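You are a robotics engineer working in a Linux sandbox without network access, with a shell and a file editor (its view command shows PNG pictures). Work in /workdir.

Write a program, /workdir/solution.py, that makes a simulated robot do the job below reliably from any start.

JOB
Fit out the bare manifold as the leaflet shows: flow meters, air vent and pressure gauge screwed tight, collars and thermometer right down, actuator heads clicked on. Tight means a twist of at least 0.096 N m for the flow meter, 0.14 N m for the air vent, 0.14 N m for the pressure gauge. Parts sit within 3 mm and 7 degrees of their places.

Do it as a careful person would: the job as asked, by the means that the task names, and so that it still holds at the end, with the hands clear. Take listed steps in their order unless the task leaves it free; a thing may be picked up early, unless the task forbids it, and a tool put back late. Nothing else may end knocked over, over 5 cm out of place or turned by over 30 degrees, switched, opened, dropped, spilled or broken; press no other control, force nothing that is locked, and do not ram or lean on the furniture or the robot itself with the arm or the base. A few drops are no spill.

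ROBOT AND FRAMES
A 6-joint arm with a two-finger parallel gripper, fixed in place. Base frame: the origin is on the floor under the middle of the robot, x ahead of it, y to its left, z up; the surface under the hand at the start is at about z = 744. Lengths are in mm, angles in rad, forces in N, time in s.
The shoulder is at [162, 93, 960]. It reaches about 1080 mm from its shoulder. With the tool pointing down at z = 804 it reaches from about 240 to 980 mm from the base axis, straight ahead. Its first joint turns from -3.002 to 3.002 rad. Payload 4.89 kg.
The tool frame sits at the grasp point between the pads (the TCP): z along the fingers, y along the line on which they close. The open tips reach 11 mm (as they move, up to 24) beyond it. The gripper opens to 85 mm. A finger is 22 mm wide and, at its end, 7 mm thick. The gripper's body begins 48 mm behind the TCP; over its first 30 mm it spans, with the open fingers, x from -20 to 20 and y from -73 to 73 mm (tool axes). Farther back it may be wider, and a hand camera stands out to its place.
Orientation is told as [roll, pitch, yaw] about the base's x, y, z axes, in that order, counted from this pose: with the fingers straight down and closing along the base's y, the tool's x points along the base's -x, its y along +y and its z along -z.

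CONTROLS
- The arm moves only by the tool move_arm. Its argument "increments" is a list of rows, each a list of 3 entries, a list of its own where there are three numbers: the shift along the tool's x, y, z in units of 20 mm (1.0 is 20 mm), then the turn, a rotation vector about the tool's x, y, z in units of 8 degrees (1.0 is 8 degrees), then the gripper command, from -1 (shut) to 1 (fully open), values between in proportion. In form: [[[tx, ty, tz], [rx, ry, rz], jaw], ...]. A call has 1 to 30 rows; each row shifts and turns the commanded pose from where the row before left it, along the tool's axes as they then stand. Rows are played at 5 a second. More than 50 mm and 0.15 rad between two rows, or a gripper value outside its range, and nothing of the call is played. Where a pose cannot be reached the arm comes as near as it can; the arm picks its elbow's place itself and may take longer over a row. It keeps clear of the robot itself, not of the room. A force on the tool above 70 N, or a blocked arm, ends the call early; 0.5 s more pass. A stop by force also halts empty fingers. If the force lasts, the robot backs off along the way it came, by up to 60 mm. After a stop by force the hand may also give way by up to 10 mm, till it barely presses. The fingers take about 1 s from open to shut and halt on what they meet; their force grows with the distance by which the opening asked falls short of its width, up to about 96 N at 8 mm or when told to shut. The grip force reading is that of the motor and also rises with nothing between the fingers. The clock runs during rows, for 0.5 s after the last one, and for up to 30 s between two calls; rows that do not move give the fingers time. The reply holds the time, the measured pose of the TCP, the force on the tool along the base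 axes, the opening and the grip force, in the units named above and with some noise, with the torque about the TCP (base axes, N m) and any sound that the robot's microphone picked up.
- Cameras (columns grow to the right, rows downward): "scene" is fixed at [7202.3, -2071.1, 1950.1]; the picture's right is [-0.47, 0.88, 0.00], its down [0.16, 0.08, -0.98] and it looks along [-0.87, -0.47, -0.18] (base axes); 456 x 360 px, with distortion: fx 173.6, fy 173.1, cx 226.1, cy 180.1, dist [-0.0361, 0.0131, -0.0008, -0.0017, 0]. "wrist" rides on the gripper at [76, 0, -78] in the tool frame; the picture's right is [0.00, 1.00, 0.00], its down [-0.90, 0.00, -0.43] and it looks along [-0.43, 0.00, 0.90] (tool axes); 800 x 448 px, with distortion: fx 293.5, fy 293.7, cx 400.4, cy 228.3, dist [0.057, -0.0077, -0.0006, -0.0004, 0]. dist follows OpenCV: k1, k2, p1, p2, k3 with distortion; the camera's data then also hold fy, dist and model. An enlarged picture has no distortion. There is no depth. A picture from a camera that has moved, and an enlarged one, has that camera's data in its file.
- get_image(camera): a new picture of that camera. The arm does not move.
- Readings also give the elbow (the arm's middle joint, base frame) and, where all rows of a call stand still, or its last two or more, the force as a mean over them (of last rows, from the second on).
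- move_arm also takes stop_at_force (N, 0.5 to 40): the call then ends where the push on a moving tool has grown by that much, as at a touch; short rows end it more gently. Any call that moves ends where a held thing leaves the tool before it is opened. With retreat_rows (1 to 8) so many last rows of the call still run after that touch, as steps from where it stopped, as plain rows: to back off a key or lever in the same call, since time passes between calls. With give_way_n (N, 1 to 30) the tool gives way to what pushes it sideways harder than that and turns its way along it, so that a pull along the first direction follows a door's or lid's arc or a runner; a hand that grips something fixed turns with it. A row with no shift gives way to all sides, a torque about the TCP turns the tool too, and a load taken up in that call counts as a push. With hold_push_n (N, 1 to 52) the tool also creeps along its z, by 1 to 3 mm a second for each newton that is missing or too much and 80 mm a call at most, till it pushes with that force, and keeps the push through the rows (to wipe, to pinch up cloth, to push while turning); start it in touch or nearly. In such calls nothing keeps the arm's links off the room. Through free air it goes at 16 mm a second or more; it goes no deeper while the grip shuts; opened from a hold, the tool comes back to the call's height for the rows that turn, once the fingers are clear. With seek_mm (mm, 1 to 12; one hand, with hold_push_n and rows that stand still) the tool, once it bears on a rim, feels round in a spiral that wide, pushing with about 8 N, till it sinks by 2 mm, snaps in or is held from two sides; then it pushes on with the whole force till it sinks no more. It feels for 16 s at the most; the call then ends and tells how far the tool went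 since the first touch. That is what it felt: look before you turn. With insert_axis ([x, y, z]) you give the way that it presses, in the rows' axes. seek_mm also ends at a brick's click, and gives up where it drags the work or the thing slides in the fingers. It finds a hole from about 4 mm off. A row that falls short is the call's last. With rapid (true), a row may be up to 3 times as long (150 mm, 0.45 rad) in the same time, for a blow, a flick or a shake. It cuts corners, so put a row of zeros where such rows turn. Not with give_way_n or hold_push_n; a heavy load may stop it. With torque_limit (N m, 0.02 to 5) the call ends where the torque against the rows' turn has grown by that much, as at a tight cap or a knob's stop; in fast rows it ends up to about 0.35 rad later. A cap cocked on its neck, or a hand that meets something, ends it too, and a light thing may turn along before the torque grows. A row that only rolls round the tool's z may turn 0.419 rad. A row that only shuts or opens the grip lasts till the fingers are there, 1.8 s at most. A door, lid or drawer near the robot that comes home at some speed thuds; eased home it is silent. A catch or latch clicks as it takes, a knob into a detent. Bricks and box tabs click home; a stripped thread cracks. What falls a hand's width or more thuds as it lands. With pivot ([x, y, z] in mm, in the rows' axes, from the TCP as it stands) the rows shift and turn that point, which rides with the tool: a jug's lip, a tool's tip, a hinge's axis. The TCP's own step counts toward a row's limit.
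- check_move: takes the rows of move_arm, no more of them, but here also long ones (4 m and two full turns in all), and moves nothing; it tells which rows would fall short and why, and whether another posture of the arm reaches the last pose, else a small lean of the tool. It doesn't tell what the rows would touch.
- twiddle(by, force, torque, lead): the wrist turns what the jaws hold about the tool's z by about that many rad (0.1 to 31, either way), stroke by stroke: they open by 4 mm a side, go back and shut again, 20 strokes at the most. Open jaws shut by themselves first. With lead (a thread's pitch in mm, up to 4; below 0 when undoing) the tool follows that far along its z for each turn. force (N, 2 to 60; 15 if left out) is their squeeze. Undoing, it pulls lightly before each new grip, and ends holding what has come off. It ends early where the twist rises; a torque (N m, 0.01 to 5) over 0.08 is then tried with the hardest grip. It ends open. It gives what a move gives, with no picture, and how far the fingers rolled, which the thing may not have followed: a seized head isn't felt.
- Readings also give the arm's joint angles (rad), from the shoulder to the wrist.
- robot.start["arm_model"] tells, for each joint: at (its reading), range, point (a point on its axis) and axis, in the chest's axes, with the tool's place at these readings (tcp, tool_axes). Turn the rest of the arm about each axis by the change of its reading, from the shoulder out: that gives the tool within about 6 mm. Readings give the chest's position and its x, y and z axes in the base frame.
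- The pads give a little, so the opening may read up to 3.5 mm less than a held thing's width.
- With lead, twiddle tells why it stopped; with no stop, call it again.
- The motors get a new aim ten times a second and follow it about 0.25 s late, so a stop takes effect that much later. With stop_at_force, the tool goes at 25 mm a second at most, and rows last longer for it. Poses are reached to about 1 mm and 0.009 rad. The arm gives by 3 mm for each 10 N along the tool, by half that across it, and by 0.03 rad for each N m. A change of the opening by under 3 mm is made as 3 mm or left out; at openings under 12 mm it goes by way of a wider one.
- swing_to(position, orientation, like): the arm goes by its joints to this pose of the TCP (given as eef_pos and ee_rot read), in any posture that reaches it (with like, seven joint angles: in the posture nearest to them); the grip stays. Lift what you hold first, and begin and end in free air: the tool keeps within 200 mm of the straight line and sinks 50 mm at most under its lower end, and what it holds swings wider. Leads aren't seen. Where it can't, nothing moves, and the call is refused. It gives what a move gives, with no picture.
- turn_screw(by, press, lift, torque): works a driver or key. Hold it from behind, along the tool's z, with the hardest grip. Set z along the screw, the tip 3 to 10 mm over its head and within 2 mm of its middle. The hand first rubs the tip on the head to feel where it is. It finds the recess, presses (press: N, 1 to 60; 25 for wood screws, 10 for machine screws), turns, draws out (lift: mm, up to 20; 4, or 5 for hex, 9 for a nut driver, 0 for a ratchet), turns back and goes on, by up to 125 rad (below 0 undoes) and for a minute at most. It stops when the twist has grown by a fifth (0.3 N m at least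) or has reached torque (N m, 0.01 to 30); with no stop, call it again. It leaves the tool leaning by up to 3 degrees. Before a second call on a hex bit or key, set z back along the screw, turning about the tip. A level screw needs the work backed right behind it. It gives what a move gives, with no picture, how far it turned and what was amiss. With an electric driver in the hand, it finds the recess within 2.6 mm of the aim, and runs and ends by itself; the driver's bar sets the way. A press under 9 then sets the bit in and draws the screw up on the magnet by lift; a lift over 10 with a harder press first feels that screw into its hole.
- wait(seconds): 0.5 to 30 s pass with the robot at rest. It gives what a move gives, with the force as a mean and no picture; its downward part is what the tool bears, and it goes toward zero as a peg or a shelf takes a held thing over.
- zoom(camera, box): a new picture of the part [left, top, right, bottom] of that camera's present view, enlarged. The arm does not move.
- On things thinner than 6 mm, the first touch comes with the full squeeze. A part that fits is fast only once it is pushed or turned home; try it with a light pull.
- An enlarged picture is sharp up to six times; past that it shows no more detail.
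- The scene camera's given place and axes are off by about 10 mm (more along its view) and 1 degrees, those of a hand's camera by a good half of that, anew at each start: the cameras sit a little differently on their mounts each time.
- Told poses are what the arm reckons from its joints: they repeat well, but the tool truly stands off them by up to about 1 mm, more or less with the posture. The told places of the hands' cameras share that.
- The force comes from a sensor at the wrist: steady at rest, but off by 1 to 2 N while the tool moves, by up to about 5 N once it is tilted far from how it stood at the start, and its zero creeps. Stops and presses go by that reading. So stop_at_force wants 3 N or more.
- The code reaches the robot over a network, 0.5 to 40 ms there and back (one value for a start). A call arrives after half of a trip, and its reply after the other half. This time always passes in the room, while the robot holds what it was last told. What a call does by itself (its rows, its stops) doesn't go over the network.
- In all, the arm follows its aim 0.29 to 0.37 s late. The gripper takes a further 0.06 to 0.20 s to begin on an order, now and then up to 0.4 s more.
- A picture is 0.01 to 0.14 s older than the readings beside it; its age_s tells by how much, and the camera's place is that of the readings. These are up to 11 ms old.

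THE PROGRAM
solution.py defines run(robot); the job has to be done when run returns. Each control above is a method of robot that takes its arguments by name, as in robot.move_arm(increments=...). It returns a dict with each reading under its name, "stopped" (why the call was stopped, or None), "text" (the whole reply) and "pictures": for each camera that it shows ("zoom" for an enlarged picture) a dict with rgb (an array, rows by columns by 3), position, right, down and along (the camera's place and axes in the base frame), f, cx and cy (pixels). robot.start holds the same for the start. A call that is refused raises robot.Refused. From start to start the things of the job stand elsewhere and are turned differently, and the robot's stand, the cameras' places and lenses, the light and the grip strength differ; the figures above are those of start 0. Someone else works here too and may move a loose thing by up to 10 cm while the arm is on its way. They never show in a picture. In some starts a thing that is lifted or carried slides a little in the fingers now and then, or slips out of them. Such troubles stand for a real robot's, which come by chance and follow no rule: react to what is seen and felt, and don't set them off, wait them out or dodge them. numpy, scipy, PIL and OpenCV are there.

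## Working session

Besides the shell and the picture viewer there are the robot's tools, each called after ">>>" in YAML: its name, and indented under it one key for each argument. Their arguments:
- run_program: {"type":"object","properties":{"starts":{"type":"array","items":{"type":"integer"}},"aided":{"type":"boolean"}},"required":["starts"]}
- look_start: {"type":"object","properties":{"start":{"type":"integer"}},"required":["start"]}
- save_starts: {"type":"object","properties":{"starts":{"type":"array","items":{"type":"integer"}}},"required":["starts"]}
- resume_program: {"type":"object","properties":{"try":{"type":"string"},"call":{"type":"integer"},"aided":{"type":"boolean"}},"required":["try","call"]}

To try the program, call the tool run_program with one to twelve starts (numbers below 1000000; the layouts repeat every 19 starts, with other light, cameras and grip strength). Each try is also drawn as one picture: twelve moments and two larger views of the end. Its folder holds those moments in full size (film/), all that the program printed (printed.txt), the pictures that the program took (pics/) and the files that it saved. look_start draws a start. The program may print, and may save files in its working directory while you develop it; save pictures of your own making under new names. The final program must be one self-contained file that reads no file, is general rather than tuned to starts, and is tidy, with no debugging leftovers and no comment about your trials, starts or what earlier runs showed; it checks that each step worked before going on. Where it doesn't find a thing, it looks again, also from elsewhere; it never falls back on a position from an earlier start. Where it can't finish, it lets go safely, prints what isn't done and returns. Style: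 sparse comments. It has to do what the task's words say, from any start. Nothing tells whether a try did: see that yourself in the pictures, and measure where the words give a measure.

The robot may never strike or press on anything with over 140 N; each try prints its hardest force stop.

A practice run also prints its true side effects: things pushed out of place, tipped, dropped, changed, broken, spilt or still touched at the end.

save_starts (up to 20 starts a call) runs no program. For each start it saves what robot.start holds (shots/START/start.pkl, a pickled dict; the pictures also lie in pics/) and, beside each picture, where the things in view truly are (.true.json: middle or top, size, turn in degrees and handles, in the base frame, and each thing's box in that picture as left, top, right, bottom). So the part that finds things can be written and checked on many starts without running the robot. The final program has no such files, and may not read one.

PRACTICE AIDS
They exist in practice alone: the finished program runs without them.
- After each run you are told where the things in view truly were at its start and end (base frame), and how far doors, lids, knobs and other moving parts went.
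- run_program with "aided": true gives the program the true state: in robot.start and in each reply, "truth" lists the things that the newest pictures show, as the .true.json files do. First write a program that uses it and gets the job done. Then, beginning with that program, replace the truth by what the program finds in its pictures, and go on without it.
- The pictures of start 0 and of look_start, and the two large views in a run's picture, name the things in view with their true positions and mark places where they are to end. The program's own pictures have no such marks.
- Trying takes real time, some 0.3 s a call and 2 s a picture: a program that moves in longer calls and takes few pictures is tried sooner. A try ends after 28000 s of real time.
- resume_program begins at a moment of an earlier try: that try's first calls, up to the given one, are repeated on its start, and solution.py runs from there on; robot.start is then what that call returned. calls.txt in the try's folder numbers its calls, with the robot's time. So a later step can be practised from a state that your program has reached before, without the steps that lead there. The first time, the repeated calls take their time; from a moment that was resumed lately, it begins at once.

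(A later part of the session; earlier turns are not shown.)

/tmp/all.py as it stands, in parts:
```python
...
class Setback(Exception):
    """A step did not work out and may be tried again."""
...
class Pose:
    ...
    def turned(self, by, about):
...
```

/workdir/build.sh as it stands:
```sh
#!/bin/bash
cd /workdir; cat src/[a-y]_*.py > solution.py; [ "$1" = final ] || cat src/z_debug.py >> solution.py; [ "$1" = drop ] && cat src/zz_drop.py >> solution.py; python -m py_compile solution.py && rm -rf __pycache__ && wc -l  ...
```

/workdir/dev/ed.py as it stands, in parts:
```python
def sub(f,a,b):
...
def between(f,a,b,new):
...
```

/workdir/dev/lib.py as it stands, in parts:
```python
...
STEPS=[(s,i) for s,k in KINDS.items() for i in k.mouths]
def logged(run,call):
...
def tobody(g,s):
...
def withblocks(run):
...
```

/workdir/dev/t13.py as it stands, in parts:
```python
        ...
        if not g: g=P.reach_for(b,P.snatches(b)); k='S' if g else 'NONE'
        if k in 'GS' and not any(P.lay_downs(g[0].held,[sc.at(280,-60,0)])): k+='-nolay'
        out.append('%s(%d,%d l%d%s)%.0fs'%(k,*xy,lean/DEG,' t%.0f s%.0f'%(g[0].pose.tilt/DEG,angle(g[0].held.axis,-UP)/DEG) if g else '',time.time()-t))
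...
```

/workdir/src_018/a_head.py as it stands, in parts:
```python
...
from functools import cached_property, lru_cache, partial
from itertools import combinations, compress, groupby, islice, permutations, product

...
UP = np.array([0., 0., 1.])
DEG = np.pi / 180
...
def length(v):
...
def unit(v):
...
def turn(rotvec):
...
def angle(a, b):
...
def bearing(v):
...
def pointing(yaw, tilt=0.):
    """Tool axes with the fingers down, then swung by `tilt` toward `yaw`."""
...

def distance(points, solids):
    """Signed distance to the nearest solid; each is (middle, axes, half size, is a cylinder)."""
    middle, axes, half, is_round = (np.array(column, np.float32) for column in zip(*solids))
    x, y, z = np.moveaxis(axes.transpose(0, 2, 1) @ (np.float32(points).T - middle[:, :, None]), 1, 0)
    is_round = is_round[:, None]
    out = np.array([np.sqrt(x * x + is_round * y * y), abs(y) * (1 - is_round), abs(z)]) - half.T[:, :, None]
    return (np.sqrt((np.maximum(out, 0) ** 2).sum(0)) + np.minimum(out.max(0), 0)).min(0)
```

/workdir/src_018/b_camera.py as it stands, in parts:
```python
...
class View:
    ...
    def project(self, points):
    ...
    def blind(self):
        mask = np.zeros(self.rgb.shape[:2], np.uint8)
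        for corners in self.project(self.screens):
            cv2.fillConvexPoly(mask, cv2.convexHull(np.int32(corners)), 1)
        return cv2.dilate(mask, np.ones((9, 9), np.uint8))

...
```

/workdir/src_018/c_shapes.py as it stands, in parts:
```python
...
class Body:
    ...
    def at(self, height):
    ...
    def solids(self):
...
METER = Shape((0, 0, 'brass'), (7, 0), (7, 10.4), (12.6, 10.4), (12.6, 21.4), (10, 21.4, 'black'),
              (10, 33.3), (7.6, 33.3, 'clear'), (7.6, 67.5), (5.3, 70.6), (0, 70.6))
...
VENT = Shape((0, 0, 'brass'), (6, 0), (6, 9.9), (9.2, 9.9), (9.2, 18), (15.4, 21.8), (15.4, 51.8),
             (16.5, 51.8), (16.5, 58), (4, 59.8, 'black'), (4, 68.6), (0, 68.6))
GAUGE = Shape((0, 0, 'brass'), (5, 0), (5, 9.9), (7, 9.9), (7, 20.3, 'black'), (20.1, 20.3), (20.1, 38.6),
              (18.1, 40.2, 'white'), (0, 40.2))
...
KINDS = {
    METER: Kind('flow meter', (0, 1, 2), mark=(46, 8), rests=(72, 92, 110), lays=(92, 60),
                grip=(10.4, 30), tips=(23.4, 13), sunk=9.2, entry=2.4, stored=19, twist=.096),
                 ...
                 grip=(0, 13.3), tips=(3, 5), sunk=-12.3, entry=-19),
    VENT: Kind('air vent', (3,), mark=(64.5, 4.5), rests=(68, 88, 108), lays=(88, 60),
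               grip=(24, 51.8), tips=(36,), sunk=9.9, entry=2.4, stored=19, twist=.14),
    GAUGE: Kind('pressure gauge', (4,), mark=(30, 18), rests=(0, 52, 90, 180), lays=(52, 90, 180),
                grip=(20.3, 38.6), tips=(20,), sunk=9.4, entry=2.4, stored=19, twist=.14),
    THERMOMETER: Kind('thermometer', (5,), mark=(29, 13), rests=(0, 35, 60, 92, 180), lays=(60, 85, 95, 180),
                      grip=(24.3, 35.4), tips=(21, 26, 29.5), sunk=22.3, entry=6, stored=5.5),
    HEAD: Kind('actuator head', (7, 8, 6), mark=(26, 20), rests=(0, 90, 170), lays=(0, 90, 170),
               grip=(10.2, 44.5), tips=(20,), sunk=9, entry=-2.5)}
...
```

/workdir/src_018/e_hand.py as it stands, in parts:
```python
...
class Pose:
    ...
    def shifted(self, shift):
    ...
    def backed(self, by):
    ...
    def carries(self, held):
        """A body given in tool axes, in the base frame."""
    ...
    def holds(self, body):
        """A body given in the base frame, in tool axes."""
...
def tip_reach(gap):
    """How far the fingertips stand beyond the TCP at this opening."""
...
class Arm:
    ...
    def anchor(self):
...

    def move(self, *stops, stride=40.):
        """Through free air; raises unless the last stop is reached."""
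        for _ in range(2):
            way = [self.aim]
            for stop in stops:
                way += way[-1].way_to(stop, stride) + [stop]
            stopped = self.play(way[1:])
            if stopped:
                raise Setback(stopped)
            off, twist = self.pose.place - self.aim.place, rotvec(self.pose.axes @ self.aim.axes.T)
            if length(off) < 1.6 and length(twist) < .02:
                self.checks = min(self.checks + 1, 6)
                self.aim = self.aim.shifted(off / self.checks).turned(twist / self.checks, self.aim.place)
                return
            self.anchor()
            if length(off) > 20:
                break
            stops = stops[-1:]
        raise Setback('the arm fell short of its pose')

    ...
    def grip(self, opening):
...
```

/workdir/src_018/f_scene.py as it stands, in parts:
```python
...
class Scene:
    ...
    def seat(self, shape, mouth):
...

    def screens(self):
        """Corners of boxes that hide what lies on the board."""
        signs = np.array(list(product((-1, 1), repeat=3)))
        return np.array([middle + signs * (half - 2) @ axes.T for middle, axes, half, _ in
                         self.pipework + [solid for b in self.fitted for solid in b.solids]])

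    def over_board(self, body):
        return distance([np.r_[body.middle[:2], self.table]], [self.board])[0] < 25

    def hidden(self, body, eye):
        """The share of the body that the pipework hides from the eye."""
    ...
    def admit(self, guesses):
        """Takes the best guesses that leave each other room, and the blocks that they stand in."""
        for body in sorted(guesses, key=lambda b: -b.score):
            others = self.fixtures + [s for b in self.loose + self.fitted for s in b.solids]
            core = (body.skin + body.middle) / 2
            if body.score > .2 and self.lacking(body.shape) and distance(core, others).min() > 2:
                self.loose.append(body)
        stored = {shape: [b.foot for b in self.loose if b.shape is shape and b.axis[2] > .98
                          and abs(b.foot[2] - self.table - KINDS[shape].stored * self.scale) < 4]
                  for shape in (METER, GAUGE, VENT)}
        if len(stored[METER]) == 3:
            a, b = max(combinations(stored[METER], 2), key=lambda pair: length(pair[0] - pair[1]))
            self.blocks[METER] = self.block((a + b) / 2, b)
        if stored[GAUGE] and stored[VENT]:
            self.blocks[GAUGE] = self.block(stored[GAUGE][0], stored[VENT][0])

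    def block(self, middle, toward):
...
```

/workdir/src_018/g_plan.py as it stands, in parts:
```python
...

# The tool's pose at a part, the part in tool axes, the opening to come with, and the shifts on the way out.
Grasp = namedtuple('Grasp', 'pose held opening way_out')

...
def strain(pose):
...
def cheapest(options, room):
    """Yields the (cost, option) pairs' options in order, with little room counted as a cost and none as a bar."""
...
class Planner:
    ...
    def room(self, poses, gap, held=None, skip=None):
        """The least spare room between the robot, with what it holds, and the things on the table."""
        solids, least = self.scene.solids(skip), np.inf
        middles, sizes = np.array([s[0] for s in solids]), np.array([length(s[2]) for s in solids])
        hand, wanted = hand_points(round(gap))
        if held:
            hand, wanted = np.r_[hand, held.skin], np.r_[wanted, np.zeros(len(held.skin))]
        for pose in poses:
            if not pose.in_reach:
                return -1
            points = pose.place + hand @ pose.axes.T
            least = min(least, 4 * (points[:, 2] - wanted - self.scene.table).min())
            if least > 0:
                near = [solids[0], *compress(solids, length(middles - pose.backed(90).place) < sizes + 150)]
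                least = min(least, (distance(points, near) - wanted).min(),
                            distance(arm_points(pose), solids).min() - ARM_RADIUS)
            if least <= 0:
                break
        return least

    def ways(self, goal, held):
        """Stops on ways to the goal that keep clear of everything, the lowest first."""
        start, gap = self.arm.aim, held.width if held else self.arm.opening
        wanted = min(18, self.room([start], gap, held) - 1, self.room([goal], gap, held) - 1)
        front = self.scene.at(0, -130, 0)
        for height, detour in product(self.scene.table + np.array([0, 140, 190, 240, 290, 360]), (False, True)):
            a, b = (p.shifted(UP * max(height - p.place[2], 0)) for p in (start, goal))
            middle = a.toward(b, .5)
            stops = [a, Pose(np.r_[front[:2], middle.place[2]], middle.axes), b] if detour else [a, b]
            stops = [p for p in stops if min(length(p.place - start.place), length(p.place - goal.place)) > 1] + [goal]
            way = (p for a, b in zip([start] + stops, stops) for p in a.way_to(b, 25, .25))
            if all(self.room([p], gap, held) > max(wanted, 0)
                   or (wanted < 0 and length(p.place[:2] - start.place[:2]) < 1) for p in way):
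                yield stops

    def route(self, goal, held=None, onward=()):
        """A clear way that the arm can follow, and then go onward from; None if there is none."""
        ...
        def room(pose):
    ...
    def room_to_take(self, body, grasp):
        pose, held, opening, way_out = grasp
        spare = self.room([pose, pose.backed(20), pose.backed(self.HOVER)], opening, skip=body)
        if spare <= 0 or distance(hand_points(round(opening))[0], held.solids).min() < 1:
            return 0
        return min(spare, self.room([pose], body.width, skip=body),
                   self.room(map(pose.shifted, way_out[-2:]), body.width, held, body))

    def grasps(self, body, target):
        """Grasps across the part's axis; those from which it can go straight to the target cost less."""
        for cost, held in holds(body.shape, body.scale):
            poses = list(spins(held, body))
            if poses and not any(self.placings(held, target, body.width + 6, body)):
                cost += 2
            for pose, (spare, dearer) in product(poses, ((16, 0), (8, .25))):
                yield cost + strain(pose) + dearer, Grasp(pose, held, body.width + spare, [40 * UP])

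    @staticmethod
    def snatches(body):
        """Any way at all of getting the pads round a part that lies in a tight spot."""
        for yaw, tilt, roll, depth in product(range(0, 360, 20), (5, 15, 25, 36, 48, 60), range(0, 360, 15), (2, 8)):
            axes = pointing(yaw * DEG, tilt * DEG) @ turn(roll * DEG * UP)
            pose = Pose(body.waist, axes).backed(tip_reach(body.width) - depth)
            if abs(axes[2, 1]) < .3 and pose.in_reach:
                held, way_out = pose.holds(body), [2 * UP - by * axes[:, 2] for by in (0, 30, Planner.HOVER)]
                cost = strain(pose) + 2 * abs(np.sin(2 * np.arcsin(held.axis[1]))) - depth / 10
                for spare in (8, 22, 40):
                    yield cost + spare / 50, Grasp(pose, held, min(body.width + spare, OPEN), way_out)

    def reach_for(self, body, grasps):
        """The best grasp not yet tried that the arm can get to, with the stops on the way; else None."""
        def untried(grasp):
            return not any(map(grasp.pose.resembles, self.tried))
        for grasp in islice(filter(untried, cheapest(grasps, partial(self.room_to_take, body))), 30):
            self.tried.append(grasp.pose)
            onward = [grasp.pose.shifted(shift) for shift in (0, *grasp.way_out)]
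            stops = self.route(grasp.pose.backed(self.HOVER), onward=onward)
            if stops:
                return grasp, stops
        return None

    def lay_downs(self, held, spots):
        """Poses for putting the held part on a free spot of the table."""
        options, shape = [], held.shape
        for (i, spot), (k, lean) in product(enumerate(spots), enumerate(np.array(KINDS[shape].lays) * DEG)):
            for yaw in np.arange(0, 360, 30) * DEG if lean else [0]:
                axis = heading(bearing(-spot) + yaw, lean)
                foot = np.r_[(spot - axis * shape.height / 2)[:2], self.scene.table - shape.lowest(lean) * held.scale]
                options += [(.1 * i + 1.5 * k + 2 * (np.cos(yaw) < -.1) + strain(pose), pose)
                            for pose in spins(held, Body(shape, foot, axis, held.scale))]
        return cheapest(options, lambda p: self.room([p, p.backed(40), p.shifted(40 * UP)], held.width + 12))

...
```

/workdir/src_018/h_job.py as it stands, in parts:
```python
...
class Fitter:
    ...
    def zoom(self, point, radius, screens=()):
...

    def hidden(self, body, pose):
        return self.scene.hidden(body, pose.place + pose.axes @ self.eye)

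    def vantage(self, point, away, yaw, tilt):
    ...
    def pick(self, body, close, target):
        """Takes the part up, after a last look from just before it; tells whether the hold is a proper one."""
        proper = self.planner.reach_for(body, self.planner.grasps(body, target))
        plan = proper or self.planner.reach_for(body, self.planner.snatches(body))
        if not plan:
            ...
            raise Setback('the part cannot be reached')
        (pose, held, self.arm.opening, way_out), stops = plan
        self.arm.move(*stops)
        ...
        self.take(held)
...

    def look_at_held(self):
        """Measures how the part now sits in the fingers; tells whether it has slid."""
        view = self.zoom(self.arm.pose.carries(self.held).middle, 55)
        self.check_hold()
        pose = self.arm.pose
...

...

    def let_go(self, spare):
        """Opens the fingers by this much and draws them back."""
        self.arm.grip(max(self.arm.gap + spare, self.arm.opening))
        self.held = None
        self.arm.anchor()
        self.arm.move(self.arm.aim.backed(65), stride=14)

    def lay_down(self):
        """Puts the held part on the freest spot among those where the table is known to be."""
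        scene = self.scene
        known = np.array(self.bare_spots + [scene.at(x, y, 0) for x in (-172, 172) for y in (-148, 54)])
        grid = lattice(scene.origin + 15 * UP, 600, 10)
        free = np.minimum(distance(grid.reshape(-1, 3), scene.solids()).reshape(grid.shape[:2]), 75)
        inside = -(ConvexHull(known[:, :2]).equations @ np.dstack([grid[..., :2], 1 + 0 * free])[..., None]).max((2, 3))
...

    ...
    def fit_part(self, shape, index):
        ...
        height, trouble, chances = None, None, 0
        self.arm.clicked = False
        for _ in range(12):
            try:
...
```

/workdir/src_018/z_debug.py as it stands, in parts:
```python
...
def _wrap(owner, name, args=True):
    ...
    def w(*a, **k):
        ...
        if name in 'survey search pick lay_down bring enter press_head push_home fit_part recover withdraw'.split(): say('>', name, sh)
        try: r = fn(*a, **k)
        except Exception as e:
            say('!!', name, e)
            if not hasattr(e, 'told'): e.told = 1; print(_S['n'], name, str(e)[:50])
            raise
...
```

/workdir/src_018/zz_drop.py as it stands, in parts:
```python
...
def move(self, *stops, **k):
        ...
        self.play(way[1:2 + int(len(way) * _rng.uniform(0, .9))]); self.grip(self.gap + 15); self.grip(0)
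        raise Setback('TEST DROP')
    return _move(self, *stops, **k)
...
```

```bash
cd /workdir/dev && cat ed.py && cat > e.py <<'EOF'
from ed import *
between('h_job.py', '    def let_go(self, spare):', '    def lay_down(self):', '''    def let_go(self, spare):
        """Opens the fingers by this much and draws them back, or back and up where the arm's reach ends."""
        arm = self.arm
        arm.grip(max(arm.gap + spare, arm.opening))
        self.held = None
        arm.anchor()
        for back in (65, 30, 0):
            stops = arm.aim.backed(back), arm.aim.backed(back).shifted((65 - back) * UP)
            if stops[-1].in_reach and arm.can_follow(*stops):
                arm.move(*stops, stride=14, roughly=True)
                return

''')
sub('h_job.py', '''            if stops:
                self.arm.move(*stops)
                return True''', '''            if stops:
                self.arm.move(*stops, roughly=True)
                return True''')
sub('e_hand.py', 'def move(self, *stops, stride=40.):', 'def move(self, *stops, stride=40., roughly=False):')
sub('e_hand.py', '''                break
            stops = stops[-1:]''', '''                break
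            if roughly:
                return
            stops = stops[-1:]''')
sub('f_scene.py', 'self.blocks[METER] = self.block((a + b) / 2, b)', 'self.blocks.setdefault(METER, self.block((a + b) / 2, b))')
sub('f_scene.py', 'self.blocks[GAUGE] = self.block(stored[GAUGE][0], stored[VENT][0])', 'self.blocks.setdefault(GAUGE, self.block(stored[GAUGE][0], stored[VENT][0]))')
between('f_scene.py', '    def screens(self):', '    def over_board', '''    def screens(self):
        """Corners of boxes that hide what lies on the board."""
        return [corners(solid) for solid in self.pipework + [s for b in self.fitted for s in b.solids]]

    def screens_before(self, point, eye):
        """Corners of boxes round the fitted parts that are nearer to the eye than the point is."""
        return [corners(solid) for b in self.fitted for solid in b.solids
                if 0 < (solid[0] - eye) @ unit(point - eye) < length(point - eye) - 25]

''')
sub('a_head.py', '''def distance(points, solids):
    """Signed distance to the nearest solid; each is (middle, axes, half size, is a cylinder)."""''', '''def corners(solid):
    """Of a box that lies just inside the solid's own."""
    middle, axes, half, _ = solid
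    return middle + np.array(list(product((-1, 1), repeat=3))) * (half - 2) @ axes.T


def distance(points, solids):
    """Signed distance to the nearest solid; each is (middle, axes, half size, is a cylinder)."""''')
sub('h_job.py', '''    def hidden(self, body, pose):
        return self.scene.hidden(body, pose.place + pose.axes @ self.eye)
''', '''    def eye_at(self, pose):
        return pose.place + pose.axes @ self.eye

    def hidden(self, body, pose):
        return self.scene.hidden(body, self.eye_at(pose))
''')
sub('h_job.py', '''        view = self.zoom(self.arm.pose.carries(self.held).middle, 55)
''', '''        middle = self.arm.pose.carries(self.held).middle
        view = self.zoom(middle, 55, self.scene.screens_before(middle, self.eye_at(self.arm.pose)))
''')
sub('h_job.py', '        self.arm.clicked = False\n        for _ in range(12):', '        self.arm.clicked, self.lost_at = False, None\n        for _ in range(12):')
sub('c_shapes.py', 'rests=(72, 92, 110)', 'rests=(0, 35, 72, 92, 110, 145)')
sub('c_shapes.py', 'rests=(68, 88, 108)', 'rests=(0, 35, 68, 88, 108, 145)')
sub('c_shapes.py', 'rests=(0, 52, 90, 180)', 'rests=(0, 52, 90, 135, 180)')
sub('c_shapes.py', 'rests=(0, 35, 60, 92, 180)', 'rests=(0, 35, 60, 92, 135, 180)')
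sub('c_shapes.py', 'rests=(0, 90, 170)', 'rests=(0, 55, 90, 125, 170)')
between('g_plan.py', '    @staticmethod\n    def snatches', '    def reach_for', '''    @staticmethod
    def snatches(body):
        """Any way at all of getting the pads round some piece of a part that lies in a tight spot."""
        spots = [body.waist] + [body.at(height) for height in np.arange(5, body.shape.height, 12)]
        for yaw, tilt, roll in product(range(0, 360, 20), (5, 15, 25, 36, 48, 60), range(0, 360, 15)):
            axes = pointing(yaw * DEG, tilt * DEG) @ turn(roll * DEG * UP)
            if abs(axes[2, 1]) > .3 or not Pose(body.waist, axes).in_reach:
                continue
            way_out = [2 * UP - by * axes[:, 2] for by in (0, 30, Planner.HOVER)]
            cost = strain(Pose(body.waist, axes)) + 2 * abs(np.sin(2 * angle(body.axis, axes[:, 1])))
            for spot, depth in product(spots, (2, 8)):
                x, y, z = ((body.skin - spot) @ axes).T
                y = y[(abs(x) < 12) & (z < depth + 1)]
                width = np.ptp(y) if len(y) else 0
                if width > 9:
                    pose = Pose(spot + axes[:, 1] * (y.min() + width / 2), axes).backed(tip_reach(width) - depth)
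                    yield (cost + length(spot - body.waist) / 30 - depth / 10,
                           Grasp(pose, pose.holds(body), width, width + 8, way_out))

''')
sub('g_plan.py', '''# The tool's pose at a part, the part in tool axes, the opening to come with, and the shifts on the way out.
Grasp = namedtuple('Grasp', 'pose held opening way_out')''', '''# The tool's pose, the part in tool axes, its width there, the opening to come with, and the shifts on the way out.
Grasp = namedtuple('Grasp', 'pose held width opening way_out')''')
sub('g_plan.py', 'pose, held, opening, way_out = grasp', 'pose, held, width, opening, way_out = grasp')
sub('g_plan.py', '''        return min(spare, self.room([pose], body.width, skip=body),
                   self.room(map(pose.shifted, way_out[-2:]), body.width, held, body))''', '''        return min(spare, self.room([pose], width, skip=body),
                   self.room(map(pose.shifted, way_out[-2:]), width, held, body))''')
sub('g_plan.py', 'Grasp(pose, held, body.width + spare, [40 * UP])', 'Grasp(pose, held, body.width, body.width + spare, [40 * UP])')
sub('h_job.py', '(pose, held, self.arm.opening, way_out), stops = plan', '(pose, held, _, self.arm.opening, way_out), stops = plan')
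sub('b_camera.py', '''        for corners in self.project(self.screens):
            cv2.fillConvexPoly(mask, cv2.convexHull(np.int32(corners)), 1)''', '''        for outline in self.project(self.screens):
            cv2.fillConvexPoly(mask, cv2.convexHull(np.int32(outline)), 1)''')
EOF
python e.py && cat > t20.py <<'EOF'
from lib import *
import time
class A:
    opening=85
    def can_follow(s,*a): return True
for run,call,n,g in (('56',229,1,('meter','529. -424.4 773.2','95','-50','.5')),('40',227,2,('meter','660.2 -283.7 761.2','90','-123','.5')),('47',106,0,('meter','788. -303.1 760.','95','-34','.5')),
   ('47',498,6,('vent','665.5 -535.5 764.7','88','45','.5')),('47',949,11,('head','506.3 -570.7 769.','92','136','.5')),('54',703,7,('gauge','332.5 -513 758.3','52','130','.5')),('44',786,7,('gauge','380 -389 777','124','20','.5'))):
    L,cam,sc=withblocks('019_start'+run); b=tobody(g,sc.scale)
    sc.loose=[x for x in (tobody(q,sc.scale) for q in logged('019_start'+run,call)) if x.shape is not b.shape]+[b]; sc.fitted=[sc.seat(*s) for s in STEPS[:n]]
    arm=A(); p=sc.at(0,-100,300); arm.aim=Pose(p,pointing(bearing(p))); P=Planner(arm,sc); t=time.time()
    tg=sc.seat(*STEPS[n]); r=P.reach_for(b,P.grasps(b,tg)); k='G'
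    if not r: r=P.reach_for(b,P.snatches(b)); k='S' if r else 'NONE'
    print(run,g[0],(b.middle-sc.origin)@sc.axes/sc.scale,k,r and 'tilt %.0f width %.0f'%(r[0].pose.tilt/DEG,r[0].width),r and r[0].held.middle,r and r[0].held.axis,'%.0fs'%(time.time()-t),'clear',distance(b.skin,sc.solids(b)).min().round(1),flush=True)
EOF
python t20.py
```

```text
def sub(f,a,b):
    s=open('/workdir/src/'+f).read(); assert s.count(a)==1,(f,a,s.count(a)); open('/workdir/src/'+f,'w').write(s.replace(a,b))
def between(f,a,b,new):
    s=open('/workdir/src/'+f).read(); i=s.index(a); j=s.index(b,i) if b else len(s); open('/workdir/src/'+f,'w').write(s[:i]+new+s[j:])
56 meter [-10.29 -40.7   27.19] NONE None None None 17s clear -2.1
40 meter [-161.12  -94.79   27.44] NONE None None None 16s clear -0.3
47 meter [-195.48  -12.6    11.24] S tilt 5 width 69 [0.35 0.06 9.38] [0.02 1.   0.06] 2s clear -1.8
47 vent [59.57 76.59 16.07] NONE None None None 15s clear -3.8
47 head [204.11  -8.42  20.49] S tilt 15 width 52 [-6.57 -1.04 24.63] [-0.31  0.9   0.29] 13s clear -13.8
54 gauge [195.56 -23.2   15.82] S tilt 5 width 39 [-0.81  6.77 20.49] [ 0.09 -0.75 -0.66] 5s clear -1.0
44 gauge [198.61 -71.81  27.63] G tilt 30 width 43 [ 3.    0.   14.49] [-0.94 -0.    0.34] 1s clear -3.3
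```

```bash
cd /workdir/dev && cat > e.py <<'EOF'
from ed import *
sub('g_plan.py', '''# The tool's pose, the part in tool axes, its width there, the opening to come with, and the shifts on the way out.
Grasp = namedtuple('Grasp', 'pose held width opening way_out')''', '''# The tool's pose at a part, the part in tool axes, its width between the pads, and the opening to come with.
Grasp = namedtuple('Grasp', 'pose held width opening')''')
sub('g_plan.py', 'np.r_[wanted, np.zeros(len(held.skin))]', 'np.r_[wanted, np.full(len(held.skin), -2)]')
sub('g_plan.py', 'pose, held, width, opening, way_out = grasp', 'pose, held, width, opening = grasp')
sub('g_plan.py', '''        return min(spare, self.room([pose], width, skip=body),
                   self.room(map(pose.shifted, way_out[-2:]), width, held, body))''', '''        return min(spare, self.room([pose], width, skip=body))''')
sub('g_plan.py', 'Grasp(pose, held, body.width, body.width + spare, [40 * UP])', 'Grasp(pose, held, body.width, body.width + spare)')
sub('g_plan.py', '''            way_out = [2 * UP - by * axes[:, 2] for by in (0, 30, Planner.HOVER)]\n''', '')
sub('g_plan.py', '''                    yield (cost + length(spot - body.waist) / 30 - depth / 10,
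                           Grasp(pose, pose.holds(body), width, width + 8, way_out))''', '''                    grasp = Grasp(pose, pose.holds(body), width, width + 8)
                    yield cost + length(spot - body.waist) / 30 - depth / 10, grasp''')
between('g_plan.py', '    def reach_for', '    def lay_downs', '''    def way_out(self, body, grasp):
        """Small shifts and turns that work the part free, and then a lift; None if none are found."""
        pose, held, width, _ = grasp
        start, steps = (0,) * 5, np.r_[np.eye(5), -np.eye(5)]
        ways, queue = {start: [pose]}, [(0, start)]
        while queue and len(ways) < 700:
            at = heappop(queue)[1]
            if self.room((ways[at][-1].shifted(rise * UP) for rise in range(14, 85, 14)), width, held, body) > 0:
                return ways[at][1:] + [ways[at][-1].shifted(40 * UP)]
            for to in set(map(tuple, at + steps)) - set(ways):
                swing = 8 * DEG * (to[3] * UP + to[4] * pose.axes[:, 1])
                there = pose.turned(swing, pose.place).shifted(6 * self.scene.axes @ to[:3])
                ways[to] = ways[at] + [there]
                if self.room([there], width, held, body) > 0:
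                    covered = self.scene.hidden(there.carries(held), body.middle + 1e4 * UP)
                    heappush(queue, (len(ways[to]) - 1.5 * to[2] + 40 * covered, to))
        return None

    def reach_for(self, body, grasps):
        """The best grasp not yet tried that the arm can get to, with the ways there and out; else None."""
        def untried(grasp):
            return not any(map(grasp.pose.resembles, self.tried))
        for grasp in islice(filter(untried, cheapest(grasps, partial(self.room_to_take, body))), 30):
            self.tried.append(grasp.pose)
            way_out = self.way_out(body, grasp)
            stops = way_out and self.route(grasp.pose.backed(self.HOVER), onward=[grasp.pose, way_out[-1]])
            if stops:
                return grasp, stops, way_out
        return None

''')
sub('a_head.py', 'from itertools', 'from heapq import heappop, heappush\nfrom itertools')
sub('h_job.py', '(pose, held, _, self.arm.opening, way_out), stops = plan', '(pose, held, _, self.arm.opening), stops, way_out = plan')
EOF
python e.py; grep -n -A22 "def pick" ../src/h_job.py | tail -16
```

```text
190-        (pose, held, _, self.arm.opening), stops, way_out = plan
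191-        self.arm.move(*stops)
192-        if self.hidden(body, self.arm.pose) < .3:
193-            view = self.zoom(body.middle, 50, self.screens_for(body))
194-            fresh = settle(body, close + [view], (2, 1.5, 1), [view])
195-            if fresh.score < min(.2, body.score / 2) or length(fresh.middle - body.middle) > 3:
196-                raise Setback('the part is no longer where it was')
197-            pose = pose.bringing(held, fresh)
198-        if self.arm.feel(pose, 7) and length(self.arm.pose.place - pose.place) > 2.5:
199-            raise Setback('the fingers met something')
200-        self.take(held)
201-        self.scene.loose.remove(body)
202-        self.arm.move(*(pose.shifted(shift) for shift in way_out), stride=10)
203-        return bool(proper)
204-
205-    def look_at_held(self):
```

```bash
cd /workdir/dev && cat > e.py <<'EOF'
from ed import *
sub('h_job.py', '''        (pose, held, _, self.arm.opening), stops, way_out = plan
        self.arm.move(*stops)
''', '''        (planned, held, _, self.arm.opening), stops, way_out = plan
        self.arm.move(*stops)
        pose = planned
''')
sub('h_job.py', '''        self.arm.move(*(pose.shifted(shift) for shift in way_out), stride=10)
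''', '''        self.arm.move(*(Pose(p.place + pose.place - planned.place, p.axes @ planned.axes.T @ pose.axes)
                        for p in way_out), stride=10, roughly=True)
''')
EOF
python e.py; sed -i "s/'clear',distance/r and len(r[2]),'clear',distance/" t20.py; python t20.py & python t13.py 38 b 7 > /tmp/o1; wait; cat /tmp/o1
```

```text
56 meter [-10.29 -40.7   27.19] G tilt 5 width 25 [-14.76   0.    17.3 ] [-1. -0. -0.] 3s 15 clear -2.1
40 meter [-161.12  -94.79   27.44] G tilt 45 width 26 [ 5.83  0.   28.58] [0.71 0.   0.71] 3s 7 clear -0.3
47 meter [-195.48  -12.6    11.24] S tilt 5 width 69 [0.35 0.06 9.38] [0.02 1.   0.06] 2s 1 clear -1.8
47 vent [59.57 76.59 16.07] NONE None None None 15s None clear -3.8
47 head [204.11  -8.42  20.49] NONE None None None 13s None clear -13.8
54 gauge [195.56 -23.2   15.82] S tilt 5 width 39 [-0.81  6.77 20.49] [ 0.09 -0.75 -0.66] 5s 1 clear -1.0
44 gauge [198.61 -71.81  27.63] G tilt 30 width 43 [ 3.    0.   14.49] [-0.94 -0.    0.34] 1s 2 clear -3.3
M S(110,-48 l92 t5 s87)6s S-nolay(-5,-115 l92 t25 s100)7s S(40,-22 l92 t5 s90)14s S(-121,-31 l92 t15 s88)5s S-nolay(137,10 l92 t25 s93)4s D(154,-40 l92 t32 s60)2s S(1,24 l92 t5 s95)8s
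C D(-101,-127 l0 t40 s40)4s G(104,38 l90 t0 s90)2s NONE(27,-87 l0)9s S(0,-27 l90 t25 s85)5s NONE(-125,-97 l0)8s D(-125,20 l0 t40 s40)4s D(122,-44 l0 t0 s0)2s
V D(128,-134 l88 t28 s60)1s G(148,37 l88 t13 s75)1s S-nolay(67,34 l88 t15 s95)4s S-nolay(-72,43 l88 t25 s91)4s D(103,-137 l88 t38 s50)1s D(-134,-18 l88 t38 s50)1s S(-119,-63 l88 t5 s83)8s
G D(162,-93 l52 t33 s20)1s NONE(-113,-1 l180)9s D(123,-30 l90 t60 s30)1s S(-118,14 l52 t48 s8)5s G(-141,-132 l180 t50 s130)1s D(140,1 l90 t33 s60)1s S(-67,-44 l180 t15 s165)3s
T NONE(35,27 l59)12s G(-136,-61 l92 t2 s90)1s D(-161,-129 l59 t13 s60)1s S(-148,26 l59 t36 s94)3s S(-47,25 l180 t25 s155)8s S(-135,-54 l92 t5 s88)3s D(-55,-131 l59 t30 s30)1s
H D(-137,39 l90 t30 s60)1s S(-56,-36 l90 t15 s101)9s D(-123,39 l90 t30 s60)1s S(-37,-49 l90 t5 s95)12s G(135,-25 l90 t40 s130)3s S(148,3 l90 t36 s95)5s D(164,-4 l90 t50 s40)2s
```

```bash
cd /workdir/dev && cat > e.py <<'EOF'
from ed import *
sub('g_plan.py', 'held.width if held else self.arm.opening', 'self.arm.gap if held else self.arm.opening')
sub('g_plan.py', '''        return cheapest(options, lambda p: self.room([p, p.backed(40), p.shifted(40 * UP)], held.width + 12))''',
'''        gap = min(self.arm.gap + 12, OPEN)
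        return cheapest(options, lambda p: self.room([p, p.backed(40), p.shifted(40 * UP)], gap))''')
sub('z_debug.py', "if not hasattr(e, 'told'): e.told = 1; print(_S['n'], name, str(e)[:50])", "if not hasattr(e, 'told') and (str(e), _S.get('part')) != _S.get('err'): e.told = 1; _S['err'] = str(e), _S.get('part'); print(_S['n'], name, str(e)[:44])")
sub('z_debug.py', "        try: r = fn(*a, **k)\n", "        if name == 'fit_part': _S['part'] = sh\n        try: r = fn(*a, **k)\n")
sub('zz_drop.py', "raise Setback('TEST DROP')", "raise Setback('TD')")
EOF
python e.py; sed -i "s/        if k in 'GS' and/        arm.gap=g[0].width if g else 85\n        if k in 'GS' and/" t13.py; python t13.py 40 b 7 > /tmp/o2 & python t13.py 38 b 7 > /tmp/o1; wait; cat /tmp/o1 /tmp/o2 | grep -o -E "(NONE|nolay)\([^)]*\)" | tr '\n' ' '; cd ..; ./build.sh drop
```

```text
NONE(27,-87 l0) NONE(-125,-97 l0) NONE(-113,-1 l180) NONE(35,27 l59) NONE(64,-67 l90) 1747 solution.py
```

>>> run_program:
  starts: [56,38,40,47,54,43,44,59]
  aided: true

```text
start 56: the program ran to its end; ended at 2013 s after 1373 calls; force stops 0; side effects: mf head2 on the floor; picture: runs/024_start56/film.png
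truly, at the start (base frame, mm): locking collar middle [696.0, -130.0, 753.0], turned -119.0 degrees; locking collar middle [786.0, -200.0, 753.0], turned -110.0 degrees; locking collar middle [779.0, -292.0, 753.0], turned -133.0 degrees; dial thermometer middle [266.0, -552.0, 770.0], turned -128.0 degrees; flow meter middle [627.0, -147.0, 800.0], turned -149.0 degrees; actuator head middle [161.0, -530.0, 766.0], turned 86.0 degrees; flow meter middle [660.0, -202.0, 800.0], turned -149.0 degrees; actuator head middle [274.0, -739.0, 766.0], turned -116.0 degrees; flow meter middle [693.0, -257.0, 800.0], turned -149.0 degrees; actuator head middle [525.0, -709.0, 766.0], turned 93.0 degrees; air vent middle [376.0, -638.0, 799.0], turned -128.0 degrees; pressure gauge middle [321.0, -595.0, 784.0], turned -128.0 degrees; flow meter block middle [660.0, -202.0, 760.0], turned -59.0 degrees
truly, at the end (base frame, mm): locking collar middle [510.0, -496.0, 872.0], turned 171.0 degrees; locking collar middle [587.0, -425.0, 872.0], turned -162.0 degrees; locking collar middle [549.0, -461.0, 872.0], turned 179.0 degrees; dial thermometer middle [266.0, -552.0, 770.0], turned -129.0 degrees; flow meter middle [586.0, -426.0, 879.0], turned 39.0 degrees; actuator head middle [446.0, -426.0, 847.0], turned -154.0 degrees; flow meter middle [510.0, -496.0, 879.0], turned -153.0 degrees; actuator head middle [484.0, -391.0, 846.0], turned -135.0 degrees; flow meter middle [548.0, -461.0, 879.0], turned 31.0 degrees; actuator head middle [149.0, -1181.0, 25.0], turned 129.0 degrees; air vent middle [465.0, -537.0, 878.0], turned -43.0 degrees; pressure gauge middle [398.0, -471.0, 835.0], turned 75.0 degrees; flow meter block middle [660.0, -202.0, 760.0], turned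 -59.0 degrees; leaflet middle [856.0, -525.0, 872.0], turned -162.0 degrees
127 bring TD
280 bring TD
462 bring TD
535 bring TD
838 pick the part cannot be reached
GAVE UP thermometer
976 pick stopped in row 5: the held thing left the to
1050 bring TD
1206 bring TD
1369 fit_part the part is nowhere to be seen
GAVE UP actuator head
The manifold is fitted out.
fitted 10 cpu 394 MB 307

start 38: the program ran to its end; ended at 1673 s after 1182 calls; force stops 0; side effects: mf head2 on the floor; picture: runs/024_start38/film.png
truly, at the start (base frame, mm): locking collar middle [759.0, -70.0, 751.0], turned -146.0 degrees; locking collar middle [648.0, -105.0, 751.0], turned -118.0 degrees; locking collar middle [778.0, -188.0, 751.0], turned -122.0 degrees; dial thermometer middle [233.0, -456.0, 762.0], turned -59.0 degrees; flow meter middle [569.0, -132.0, 798.0], turned -126.0 degrees; flow meter middle [622.0, -170.0, 798.0], turned -126.0 degrees; actuator head middle [270.0, -631.0, 764.0], turned 125.0 degrees; flow meter middle [675.0, -209.0, 798.0], turned -126.0 degrees; actuator head middle [349.0, -690.0, 764.0], turned 132.0 degrees; air vent middle [429.0, -580.0, 798.0], turned -121.0 degrees; pressure gauge middle [368.0, -543.0, 783.0], turned -121.0 degrees; flow meter block middle [622.0, -170.0, 758.0], turned -36.0 degrees; gauge block middle [368.0, -543.0, 758.0], turned -31.0 degrees
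truly, at the end (base frame, mm): locking collar middle [572.0, -363.0, 872.0], turned 158.0 degrees; locking collar middle [502.0, -443.0, 872.0], turned -26.0 degrees; locking collar middle [538.0, -404.0, 872.0], turned -176.0 degrees; dial thermometer middle [611.0, -320.0, 863.0], turned -32.0 degrees; flow meter middle [573.0, -364.0, 880.0], turned -102.0 degrees; actuator head middle [430.0, -380.0, 846.0], turned -138.0 degrees; flow meter middle [503.0, -444.0, 880.0], turned 145.0 degrees; actuator head middle [465.0, -340.0, 846.0], turned 129.0 degrees; flow meter middle [538.0, -404.0, 880.0], turned -21.0 degrees; pressure gauge middle [387.0, -430.0, 835.0], turned 29.0 degrees; flow meter block middle [623.0, -169.0, 758.0], turned -35.0 degrees; leaflet middle [842.0, -442.0, 881.0], turned -154.0 degrees
77 bring TD
169 bring TD
206 lay_down no free spot to put the part down
210 lay_down stopped in row 17: the held thing left the t
330 bring TD
501 pick the part has left the fingers
544 bring TD
621 bring TD
711 bring TD
854 lay_down TD
929 bring TD
1178 fit_part the part is nowhere to be seen
GAVE UP actuator head
The manifold is fitted out.
fitted 11 cpu 220 MB 296

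start 40: the program ran to its end; ended at 1678 s after 1142 calls; force stops 0; side effects: none; picture: runs/024_start40/film.png
truly, at the start (base frame, mm): locking collar middle [759.0, -128.0, 741.0], turned -36.0 degrees; locking collar middle [715.0, -100.0, 741.0], turned -102.0 degrees; locking collar middle [896.0, -206.0, 741.0], turned 156.0 degrees; dial thermometer middle [265.0, -579.0, 753.0], turned -30.0 degrees; flow meter middle [658.0, -156.0, 789.0], turned -150.0 degrees; actuator head middle [271.0, -664.0, 761.0], turned -141.0 degrees; flow meter middle [691.0, -213.0, 789.0], turned -150.0 degrees; actuator head middle [369.0, -685.0, 754.0], turned -73.0 degrees; flow meter middle [724.0, -271.0, 789.0], turned -150.0 degrees; actuator head middle [513.0, -848.0, 754.0], turned 20.0 degrees; air vent middle [413.0, -613.0, 788.0], turned -152.0 degrees; pressure gauge middle [379.0, -549.0, 774.0], turned -152.0 degrees; flow meter block middle [691.0, -213.0, 749.0], turned -60.0 degrees
truly, at the end (base frame, mm): locking collar middle [626.0, -471.0, 864.0], turned -93.0 degrees; locking collar middle [590.0, -511.0, 864.0], turned -165.0 degrees; locking collar middle [660.0, -430.0, 864.0], turned -28.0 degrees; dial thermometer middle [699.0, -386.0, 854.0], turned -136.0 degrees; flow meter middle [590.0, -511.0, 871.0], turned 17.0 degrees; actuator head middle [552.0, -406.0, 837.0], turned -110.0 degrees; flow meter middle [660.0, -430.0, 871.0], turned -141.0 degrees; actuator head middle [516.0, -446.0, 837.0], turned -146.0 degrees; flow meter middle [625.0, -470.0, 871.0], turned -133.0 degrees; actuator head middle [805.0, -693.0, 754.0], turned 96.0 degrees; air vent middle [548.0, -558.0, 870.0], turned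 -132.0 degrees; pressure gauge middle [472.0, -497.0, 826.0], turned -86.0 degrees; flow meter block middle [691.0, -213.0, 749.0], turned -60.0 degrees; leaflet middle [912.0, -502.0, 870.0], turned -152.0 degrees
214 bring TD
371 bring TD
507 bring TD
601 bring TD
638 pick the fingers met something
738 bring TD
778 lay_down the arm fell short of its pose
857 bring TD
1138 fit_part the part is nowhere to be seen
GAVE UP actuator head
The manifold is fitted out.
fitted 11 cpu 201 MB 299

start 47: the program ran to its end; ended at 1690 s after 1177 calls; force stops 0; side effects: none; picture: runs/024_start47/film.png
truly, at the start (base frame, mm): locking collar middle [833.0, -91.0, 756.0], turned -138.0 degrees; locking collar middle [872.0, -287.0, 756.0], turned -124.0 degrees; locking collar middle [953.0, -234.0, 756.0], turned -129.0 degrees; dial thermometer middle [390.0, -386.0, 767.0], turned 144.0 degrees; flow meter middle [748.0, -141.0, 802.0], turned -157.0 degrees; actuator head middle [263.0, -589.0, 769.0], turned -140.0 degrees; flow meter middle [773.0, -200.0, 802.0], turned -157.0 degrees; actuator head middle [358.0, -649.0, 769.0], turned 43.0 degrees; flow meter middle [798.0, -258.0, 802.0], turned -157.0 degrees; actuator head middle [482.0, -800.0, 769.0], turned -161.0 degrees; air vent middle [545.0, -664.0, 801.0], turned -143.0 degrees; pressure gauge middle [503.0, -609.0, 787.0], turned -143.0 degrees; gauge block middle [503.0, -609.0, 763.0], turned -53.0 degrees
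truly, at the end (base frame, mm): locking collar middle [695.0, -406.0, 874.0], turned -132.0 degrees; locking collar middle [657.0, -441.0, 874.0], turned -169.0 degrees; locking collar middle [619.0, -476.0, 874.0], turned -176.0 degrees; dial thermometer middle [736.0, -368.0, 865.0], turned -164.0 degrees; flow meter middle [657.0, -441.0, 881.0], turned 20.0 degrees; actuator head middle [594.0, -373.0, 849.0], turned 133.0 degrees; flow meter middle [620.0, -476.0, 881.0], turned -96.0 degrees; actuator head middle [556.0, -408.0, 849.0], turned -141.0 degrees; flow meter middle [695.0, -406.0, 881.0], turned 86.0 degrees; actuator head middle [631.0, -337.0, 849.0], turned -157.0 degrees; air vent middle [575.0, -518.0, 880.0], turned -40.0 degrees; pressure gauge middle [509.0, -452.0, 838.0], turned 71.0 degrees; flow meter block middle [773.0, -200.0, 763.0], turned -67.0 degrees; leaflet middle [899.0, -548.0, 873.0], turned -165.0 degrees
81 bring TD
256 bring TD
412 bring TD
548 bring TD
804 bring TD
1025 bring TD
The manifold is fitted out.
fitted 12 cpu 198 MB 310

start 54: the program ran to its end; ended at 2048 s after 1380 calls; force stops 0; side effects: mf head0 on the floor; mf collar1 on the floor; mf gauge on the floor; picture: runs/024_start54/film.png
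truly, at the start (base frame, mm): locking collar middle [628.0, -17.0, 750.0], turned -107.0 degrees; locking collar middle [712.0, -136.0, 750.0], turned -167.0 degrees; locking collar middle [737.0, -196.0, 750.0], turned -139.0 degrees; dial thermometer middle [321.0, -312.0, 761.0], turned -158.0 degrees; flow meter middle [554.0, -156.0, 796.0], turned -126.0 degrees; actuator head middle [106.0, -441.0, 762.0], turned -58.0 degrees; flow meter middle [606.0, -193.0, 796.0], turned -126.0 degrees; actuator head middle [236.0, -576.0, 762.0], turned 44.0 degrees; flow meter middle [657.0, -230.0, 796.0], turned -126.0 degrees; actuator head middle [360.0, -652.0, 769.0], turned -119.0 degrees; air vent middle [321.0, -555.0, 795.0], turned -132.0 degrees; pressure gauge middle [270.0, -508.0, 781.0], turned -132.0 degrees; flow meter block middle [606.0, -193.0, 757.0], turned -36.0 degrees; leaflet middle [737.0, -465.0, 872.0], turned -156.0 degrees
truly, at the end (base frame, mm): locking collar middle [527.0, -367.0, 868.0], turned -170.0 degrees; locking collar middle [490.0, -402.0, 868.0], turned 167.0 degrees; dial thermometer middle [568.0, -329.0, 858.0], turned -30.0 degrees; flow meter middle [451.0, -436.0, 875.0], turned 22.0 degrees; actuator head middle [-587.0, -626.0, 22.0], turned 101.0 degrees; flow meter middle [489.0, -401.0, 875.0], turned 25.0 degrees; actuator head middle [388.0, -367.0, 842.0], turned -109.0 degrees; flow meter middle [527.0, -367.0, 875.0], turned 32.0 degrees; actuator head middle [426.0, -332.0, 842.0], turned -95.0 degrees; air vent middle [321.0, -522.0, 759.0], turned -141.0 degrees; flow meter block middle [606.0, -193.0, 757.0], turned -36.0 degrees; leaflet middle [737.0, -465.0, 872.0], turned -156.0 degrees
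315 bring TD
532 fit_part the part is nowhere to be seen
GAVE UP collar
553 bring TD
710 pick the part cannot be reached
GAVE UP air vent
841 bring TD
888 pick the part has left the fingers
920 pick the part cannot be reached
GAVE UP pressure gauge
1016 bring TD
1120 bring TD
1376 fit_part the part is nowhere to be seen
GAVE UP actuator head
The manifold is fitted out.
fitted 8 cpu 536 MB 308

start 43: the program ran to its end; ended at 1608 s after 1150 calls; force stops 0; side effects: mf meter0 on the floor; picture: runs/024_start43/film.png
truly, at the start (base frame, mm): locking collar middle [797.0, -70.0, 748.0], turned -119.0 degrees; locking collar middle [847.0, -271.0, 748.0], turned -151.0 degrees; locking collar middle [882.0, -184.0, 748.0], turned -180.0 degrees; dial thermometer middle [455.0, -373.0, 760.0], turned 10.0 degrees; flow meter middle [645.0, -160.0, 797.0], turned -108.0 degrees; actuator head middle [280.0, -539.0, 762.0], turned -75.0 degrees; flow meter middle [709.0, -181.0, 797.0], turned -108.0 degrees; actuator head middle [381.0, -708.0, 762.0], turned 129.0 degrees; flow meter middle [773.0, -202.0, 797.0], turned -108.0 degrees; actuator head middle [488.0, -701.0, 762.0], turned -157.0 degrees; air vent middle [566.0, -675.0, 796.0], turned -137.0 degrees; pressure gauge middle [516.0, -622.0, 781.0], turned -137.0 degrees; flow meter block middle [709.0, -181.0, 756.0], turned -18.0 degrees
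truly, at the end (base frame, mm): locking collar middle [703.0, -218.0, 748.0], turned 31.0 degrees; locking collar middle [657.0, -448.0, 873.0], turned -178.0 degrees; locking collar middle [695.0, -409.0, 873.0], turned -152.0 degrees; dial thermometer middle [736.0, -367.0, 863.0], turned -159.0 degrees; flow meter middle [528.0, 179.0, 12.0], turned -155.0 degrees; actuator head middle [586.0, -379.0, 846.0], turned 115.0 degrees; flow meter middle [657.0, -448.0, 880.0], turned -83.0 degrees; actuator head middle [548.0, -417.0, 846.0], turned -154.0 degrees; flow meter middle [695.0, -409.0, 880.0], turned -145.0 degrees; actuator head middle [624.0, -340.0, 846.0], turned 58.0 degrees; air vent middle [574.0, -532.0, 879.0], turned 74.0 degrees; pressure gauge middle [501.0, -466.0, 835.0], turned -140.0 degrees; flow meter block middle [709.0, -180.0, 756.0], turned -18.0 degrees; leaflet middle [961.0, -490.0, 878.0], turned -159.0 degrees
77 bring TD
218 bring TD
499 fit_part the part is nowhere to be seen
GAVE UP flow meter
520 bring TD
594 bring TD
631 pick the fingers met something
649 pick the part has left the fingers
686 pick the fingers met something
738 bring TD
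831 bring TD
922 bring TD
993 pick stopped in row 6: the held thing left the to
The manifold is fitted out.
fitted 10 cpu 226 MB 300

start 44: the program ran to its end; ended at 1641 s after 1074 calls; force stops 0; side effects: mf head0 on the floor; picture: runs/024_start44/film.png
truly, at the start (base frame, mm): locking collar middle [695.0, 99.0, 755.0], turned -92.0 degrees; locking collar middle [770.0, 8.0, 755.0], turned -98.0 degrees; locking collar middle [830.0, -10.0, 755.0], turned 121.0 degrees; dial thermometer middle [203.0, -389.0, 768.0], turned -110.0 degrees; flow meter middle [627.0, -6.0, 807.0], turned -132.0 degrees; actuator head middle [228.0, -478.0, 769.0], turned -173.0 degrees; flow meter middle [680.0, -53.0, 807.0], turned -132.0 degrees; actuator head middle [301.0, -523.0, 777.0], turned -138.0 degrees; flow meter middle [733.0, -100.0, 807.0], turned -132.0 degrees; actuator head middle [383.0, -551.0, 769.0], turned -38.0 degrees; air vent middle [430.0, -475.0, 806.0], turned -129.0 degrees; pressure gauge middle [370.0, -426.0, 790.0], turned -129.0 degrees; gauge block middle [370.0, -426.0, 764.0], turned -39.0 degrees
truly, at the end (base frame, mm): locking collar middle [612.0, -227.0, 887.0], turned -91.0 degrees; locking collar middle [540.0, -315.0, 887.0], turned -160.0 degrees; locking collar middle [576.0, -272.0, 887.0], turned 66.0 degrees; dial thermometer middle [541.0, -210.0, 779.0], turned -119.0 degrees; flow meter middle [576.0, -272.0, 894.0], turned -53.0 degrees; flow meter middle [540.0, -316.0, 894.0], turned 69.0 degrees; actuator head middle [459.0, -250.0, 858.0], turned -152.0 degrees; flow meter middle [612.0, -227.0, 894.0], turned 63.0 degrees; actuator head middle [495.0, -206.0, 858.0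], turned 53.0 degrees; air vent middle [497.0, -368.0, 893.0], turned 108.0 degrees; pressure gauge middle [414.0, -306.0, 846.0], turned 106.0 degrees; flow meter block middle [680.0, -53.0, 764.0], turned -42.0 degrees; leaflet middle [881.0, -285.0, 882.0], turned -154.0 degrees; leaflet middle [1159.0, -4.0, 882.0], turned 141.0 degrees
81 bring TD
201 bring TD
607 bring TD
639 pick the part cannot be reached
GAVE UP thermometer
866 bring TD
1070 fit_part the part is nowhere to be seen
GAVE UP actuator head
The manifold is fitted out.
fitted 10 cpu 327 MB 283

start 59: the program ran to its end; ended at 1891 s after 1425 calls; force stops 0; side effects: mf meter0 on the floor; mf head0 on the floor; picture: runs/024_start59/film.png
truly, at the start (base frame, mm): locking collar middle [759.0, -128.0, 741.0], turned -36.0 degrees; locking collar middle [715.0, -100.0, 741.0], turned -101.0 degrees; locking collar middle [896.0, -206.0, 741.0], turned 156.0 degrees; dial thermometer middle [265.0, -579.0, 753.0], turned -30.0 degrees; flow meter middle [658.0, -156.0, 789.0], turned -150.0 degrees; actuator head middle [271.0, -664.0, 761.0], turned -141.0 degrees; flow meter middle [691.0, -213.0, 789.0], turned -150.0 degrees; actuator head middle [369.0, -685.0, 754.0], turned -73.0 degrees; flow meter middle [724.0, -271.0, 789.0], turned -150.0 degrees; actuator head middle [513.0, -848.0, 754.0], turned 20.0 degrees; air vent middle [413.0, -613.0, 788.0], turned -152.0 degrees; pressure gauge middle [379.0, -549.0, 774.0], turned -152.0 degrees; gauge block middle [379.0, -549.0, 749.0], turned -62.0 degrees
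truly, at the end (base frame, mm): locking collar middle [623.0, -184.0, 741.0], turned -151.0 degrees; locking collar middle [660.0, -430.0, 864.0], turned -157.0 degrees; locking collar middle [625.0, -470.0, 864.0], turned -172.0 degrees; dial thermometer middle [699.0, -386.0, 854.0], turned 7.0 degrees; flow meter middle [281.0, 32.0, 5.0], turned -130.0 degrees; actuator head middle [-261.0, -308.0, 14.0], turned -127.0 degrees; flow meter middle [625.0, -470.0, 871.0], turned -145.0 degrees; actuator head middle [552.0, -406.0, 837.0], turned 129.0 degrees; flow meter middle [661.0, -430.0, 871.0], turned -163.0 degrees; actuator head middle [730.0, -918.0, 754.0], turned 138.0 degrees; air vent middle [548.0, -558.0, 870.0], turned -132.0 degrees; pressure gauge middle [472.0, -497.0, 826.0], turned -170.0 degrees; gauge block middle [379.0, -549.0, 749.0], turned -62.0 degrees; flow meter block middle [691.0, -213.0, 749.0], turned -60.0 degrees
214 bring TD
493 fit_part the part is nowhere to be seen
GAVE UP flow meter
514 bring TD
586 bring TD
658 bring TD
757 bring TD
867 bring TD
925 pick the part is no longer where it was
1000 bring TD
1073 bring stopped in row 9: the held thing left the to
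1235 pick the part cannot be reached
GAVE UP actuator head
1333 pick the part cannot be reached
GAVE UP actuator head
The manifold is fitted out.
fitted 8 cpu 253 MB 290
```

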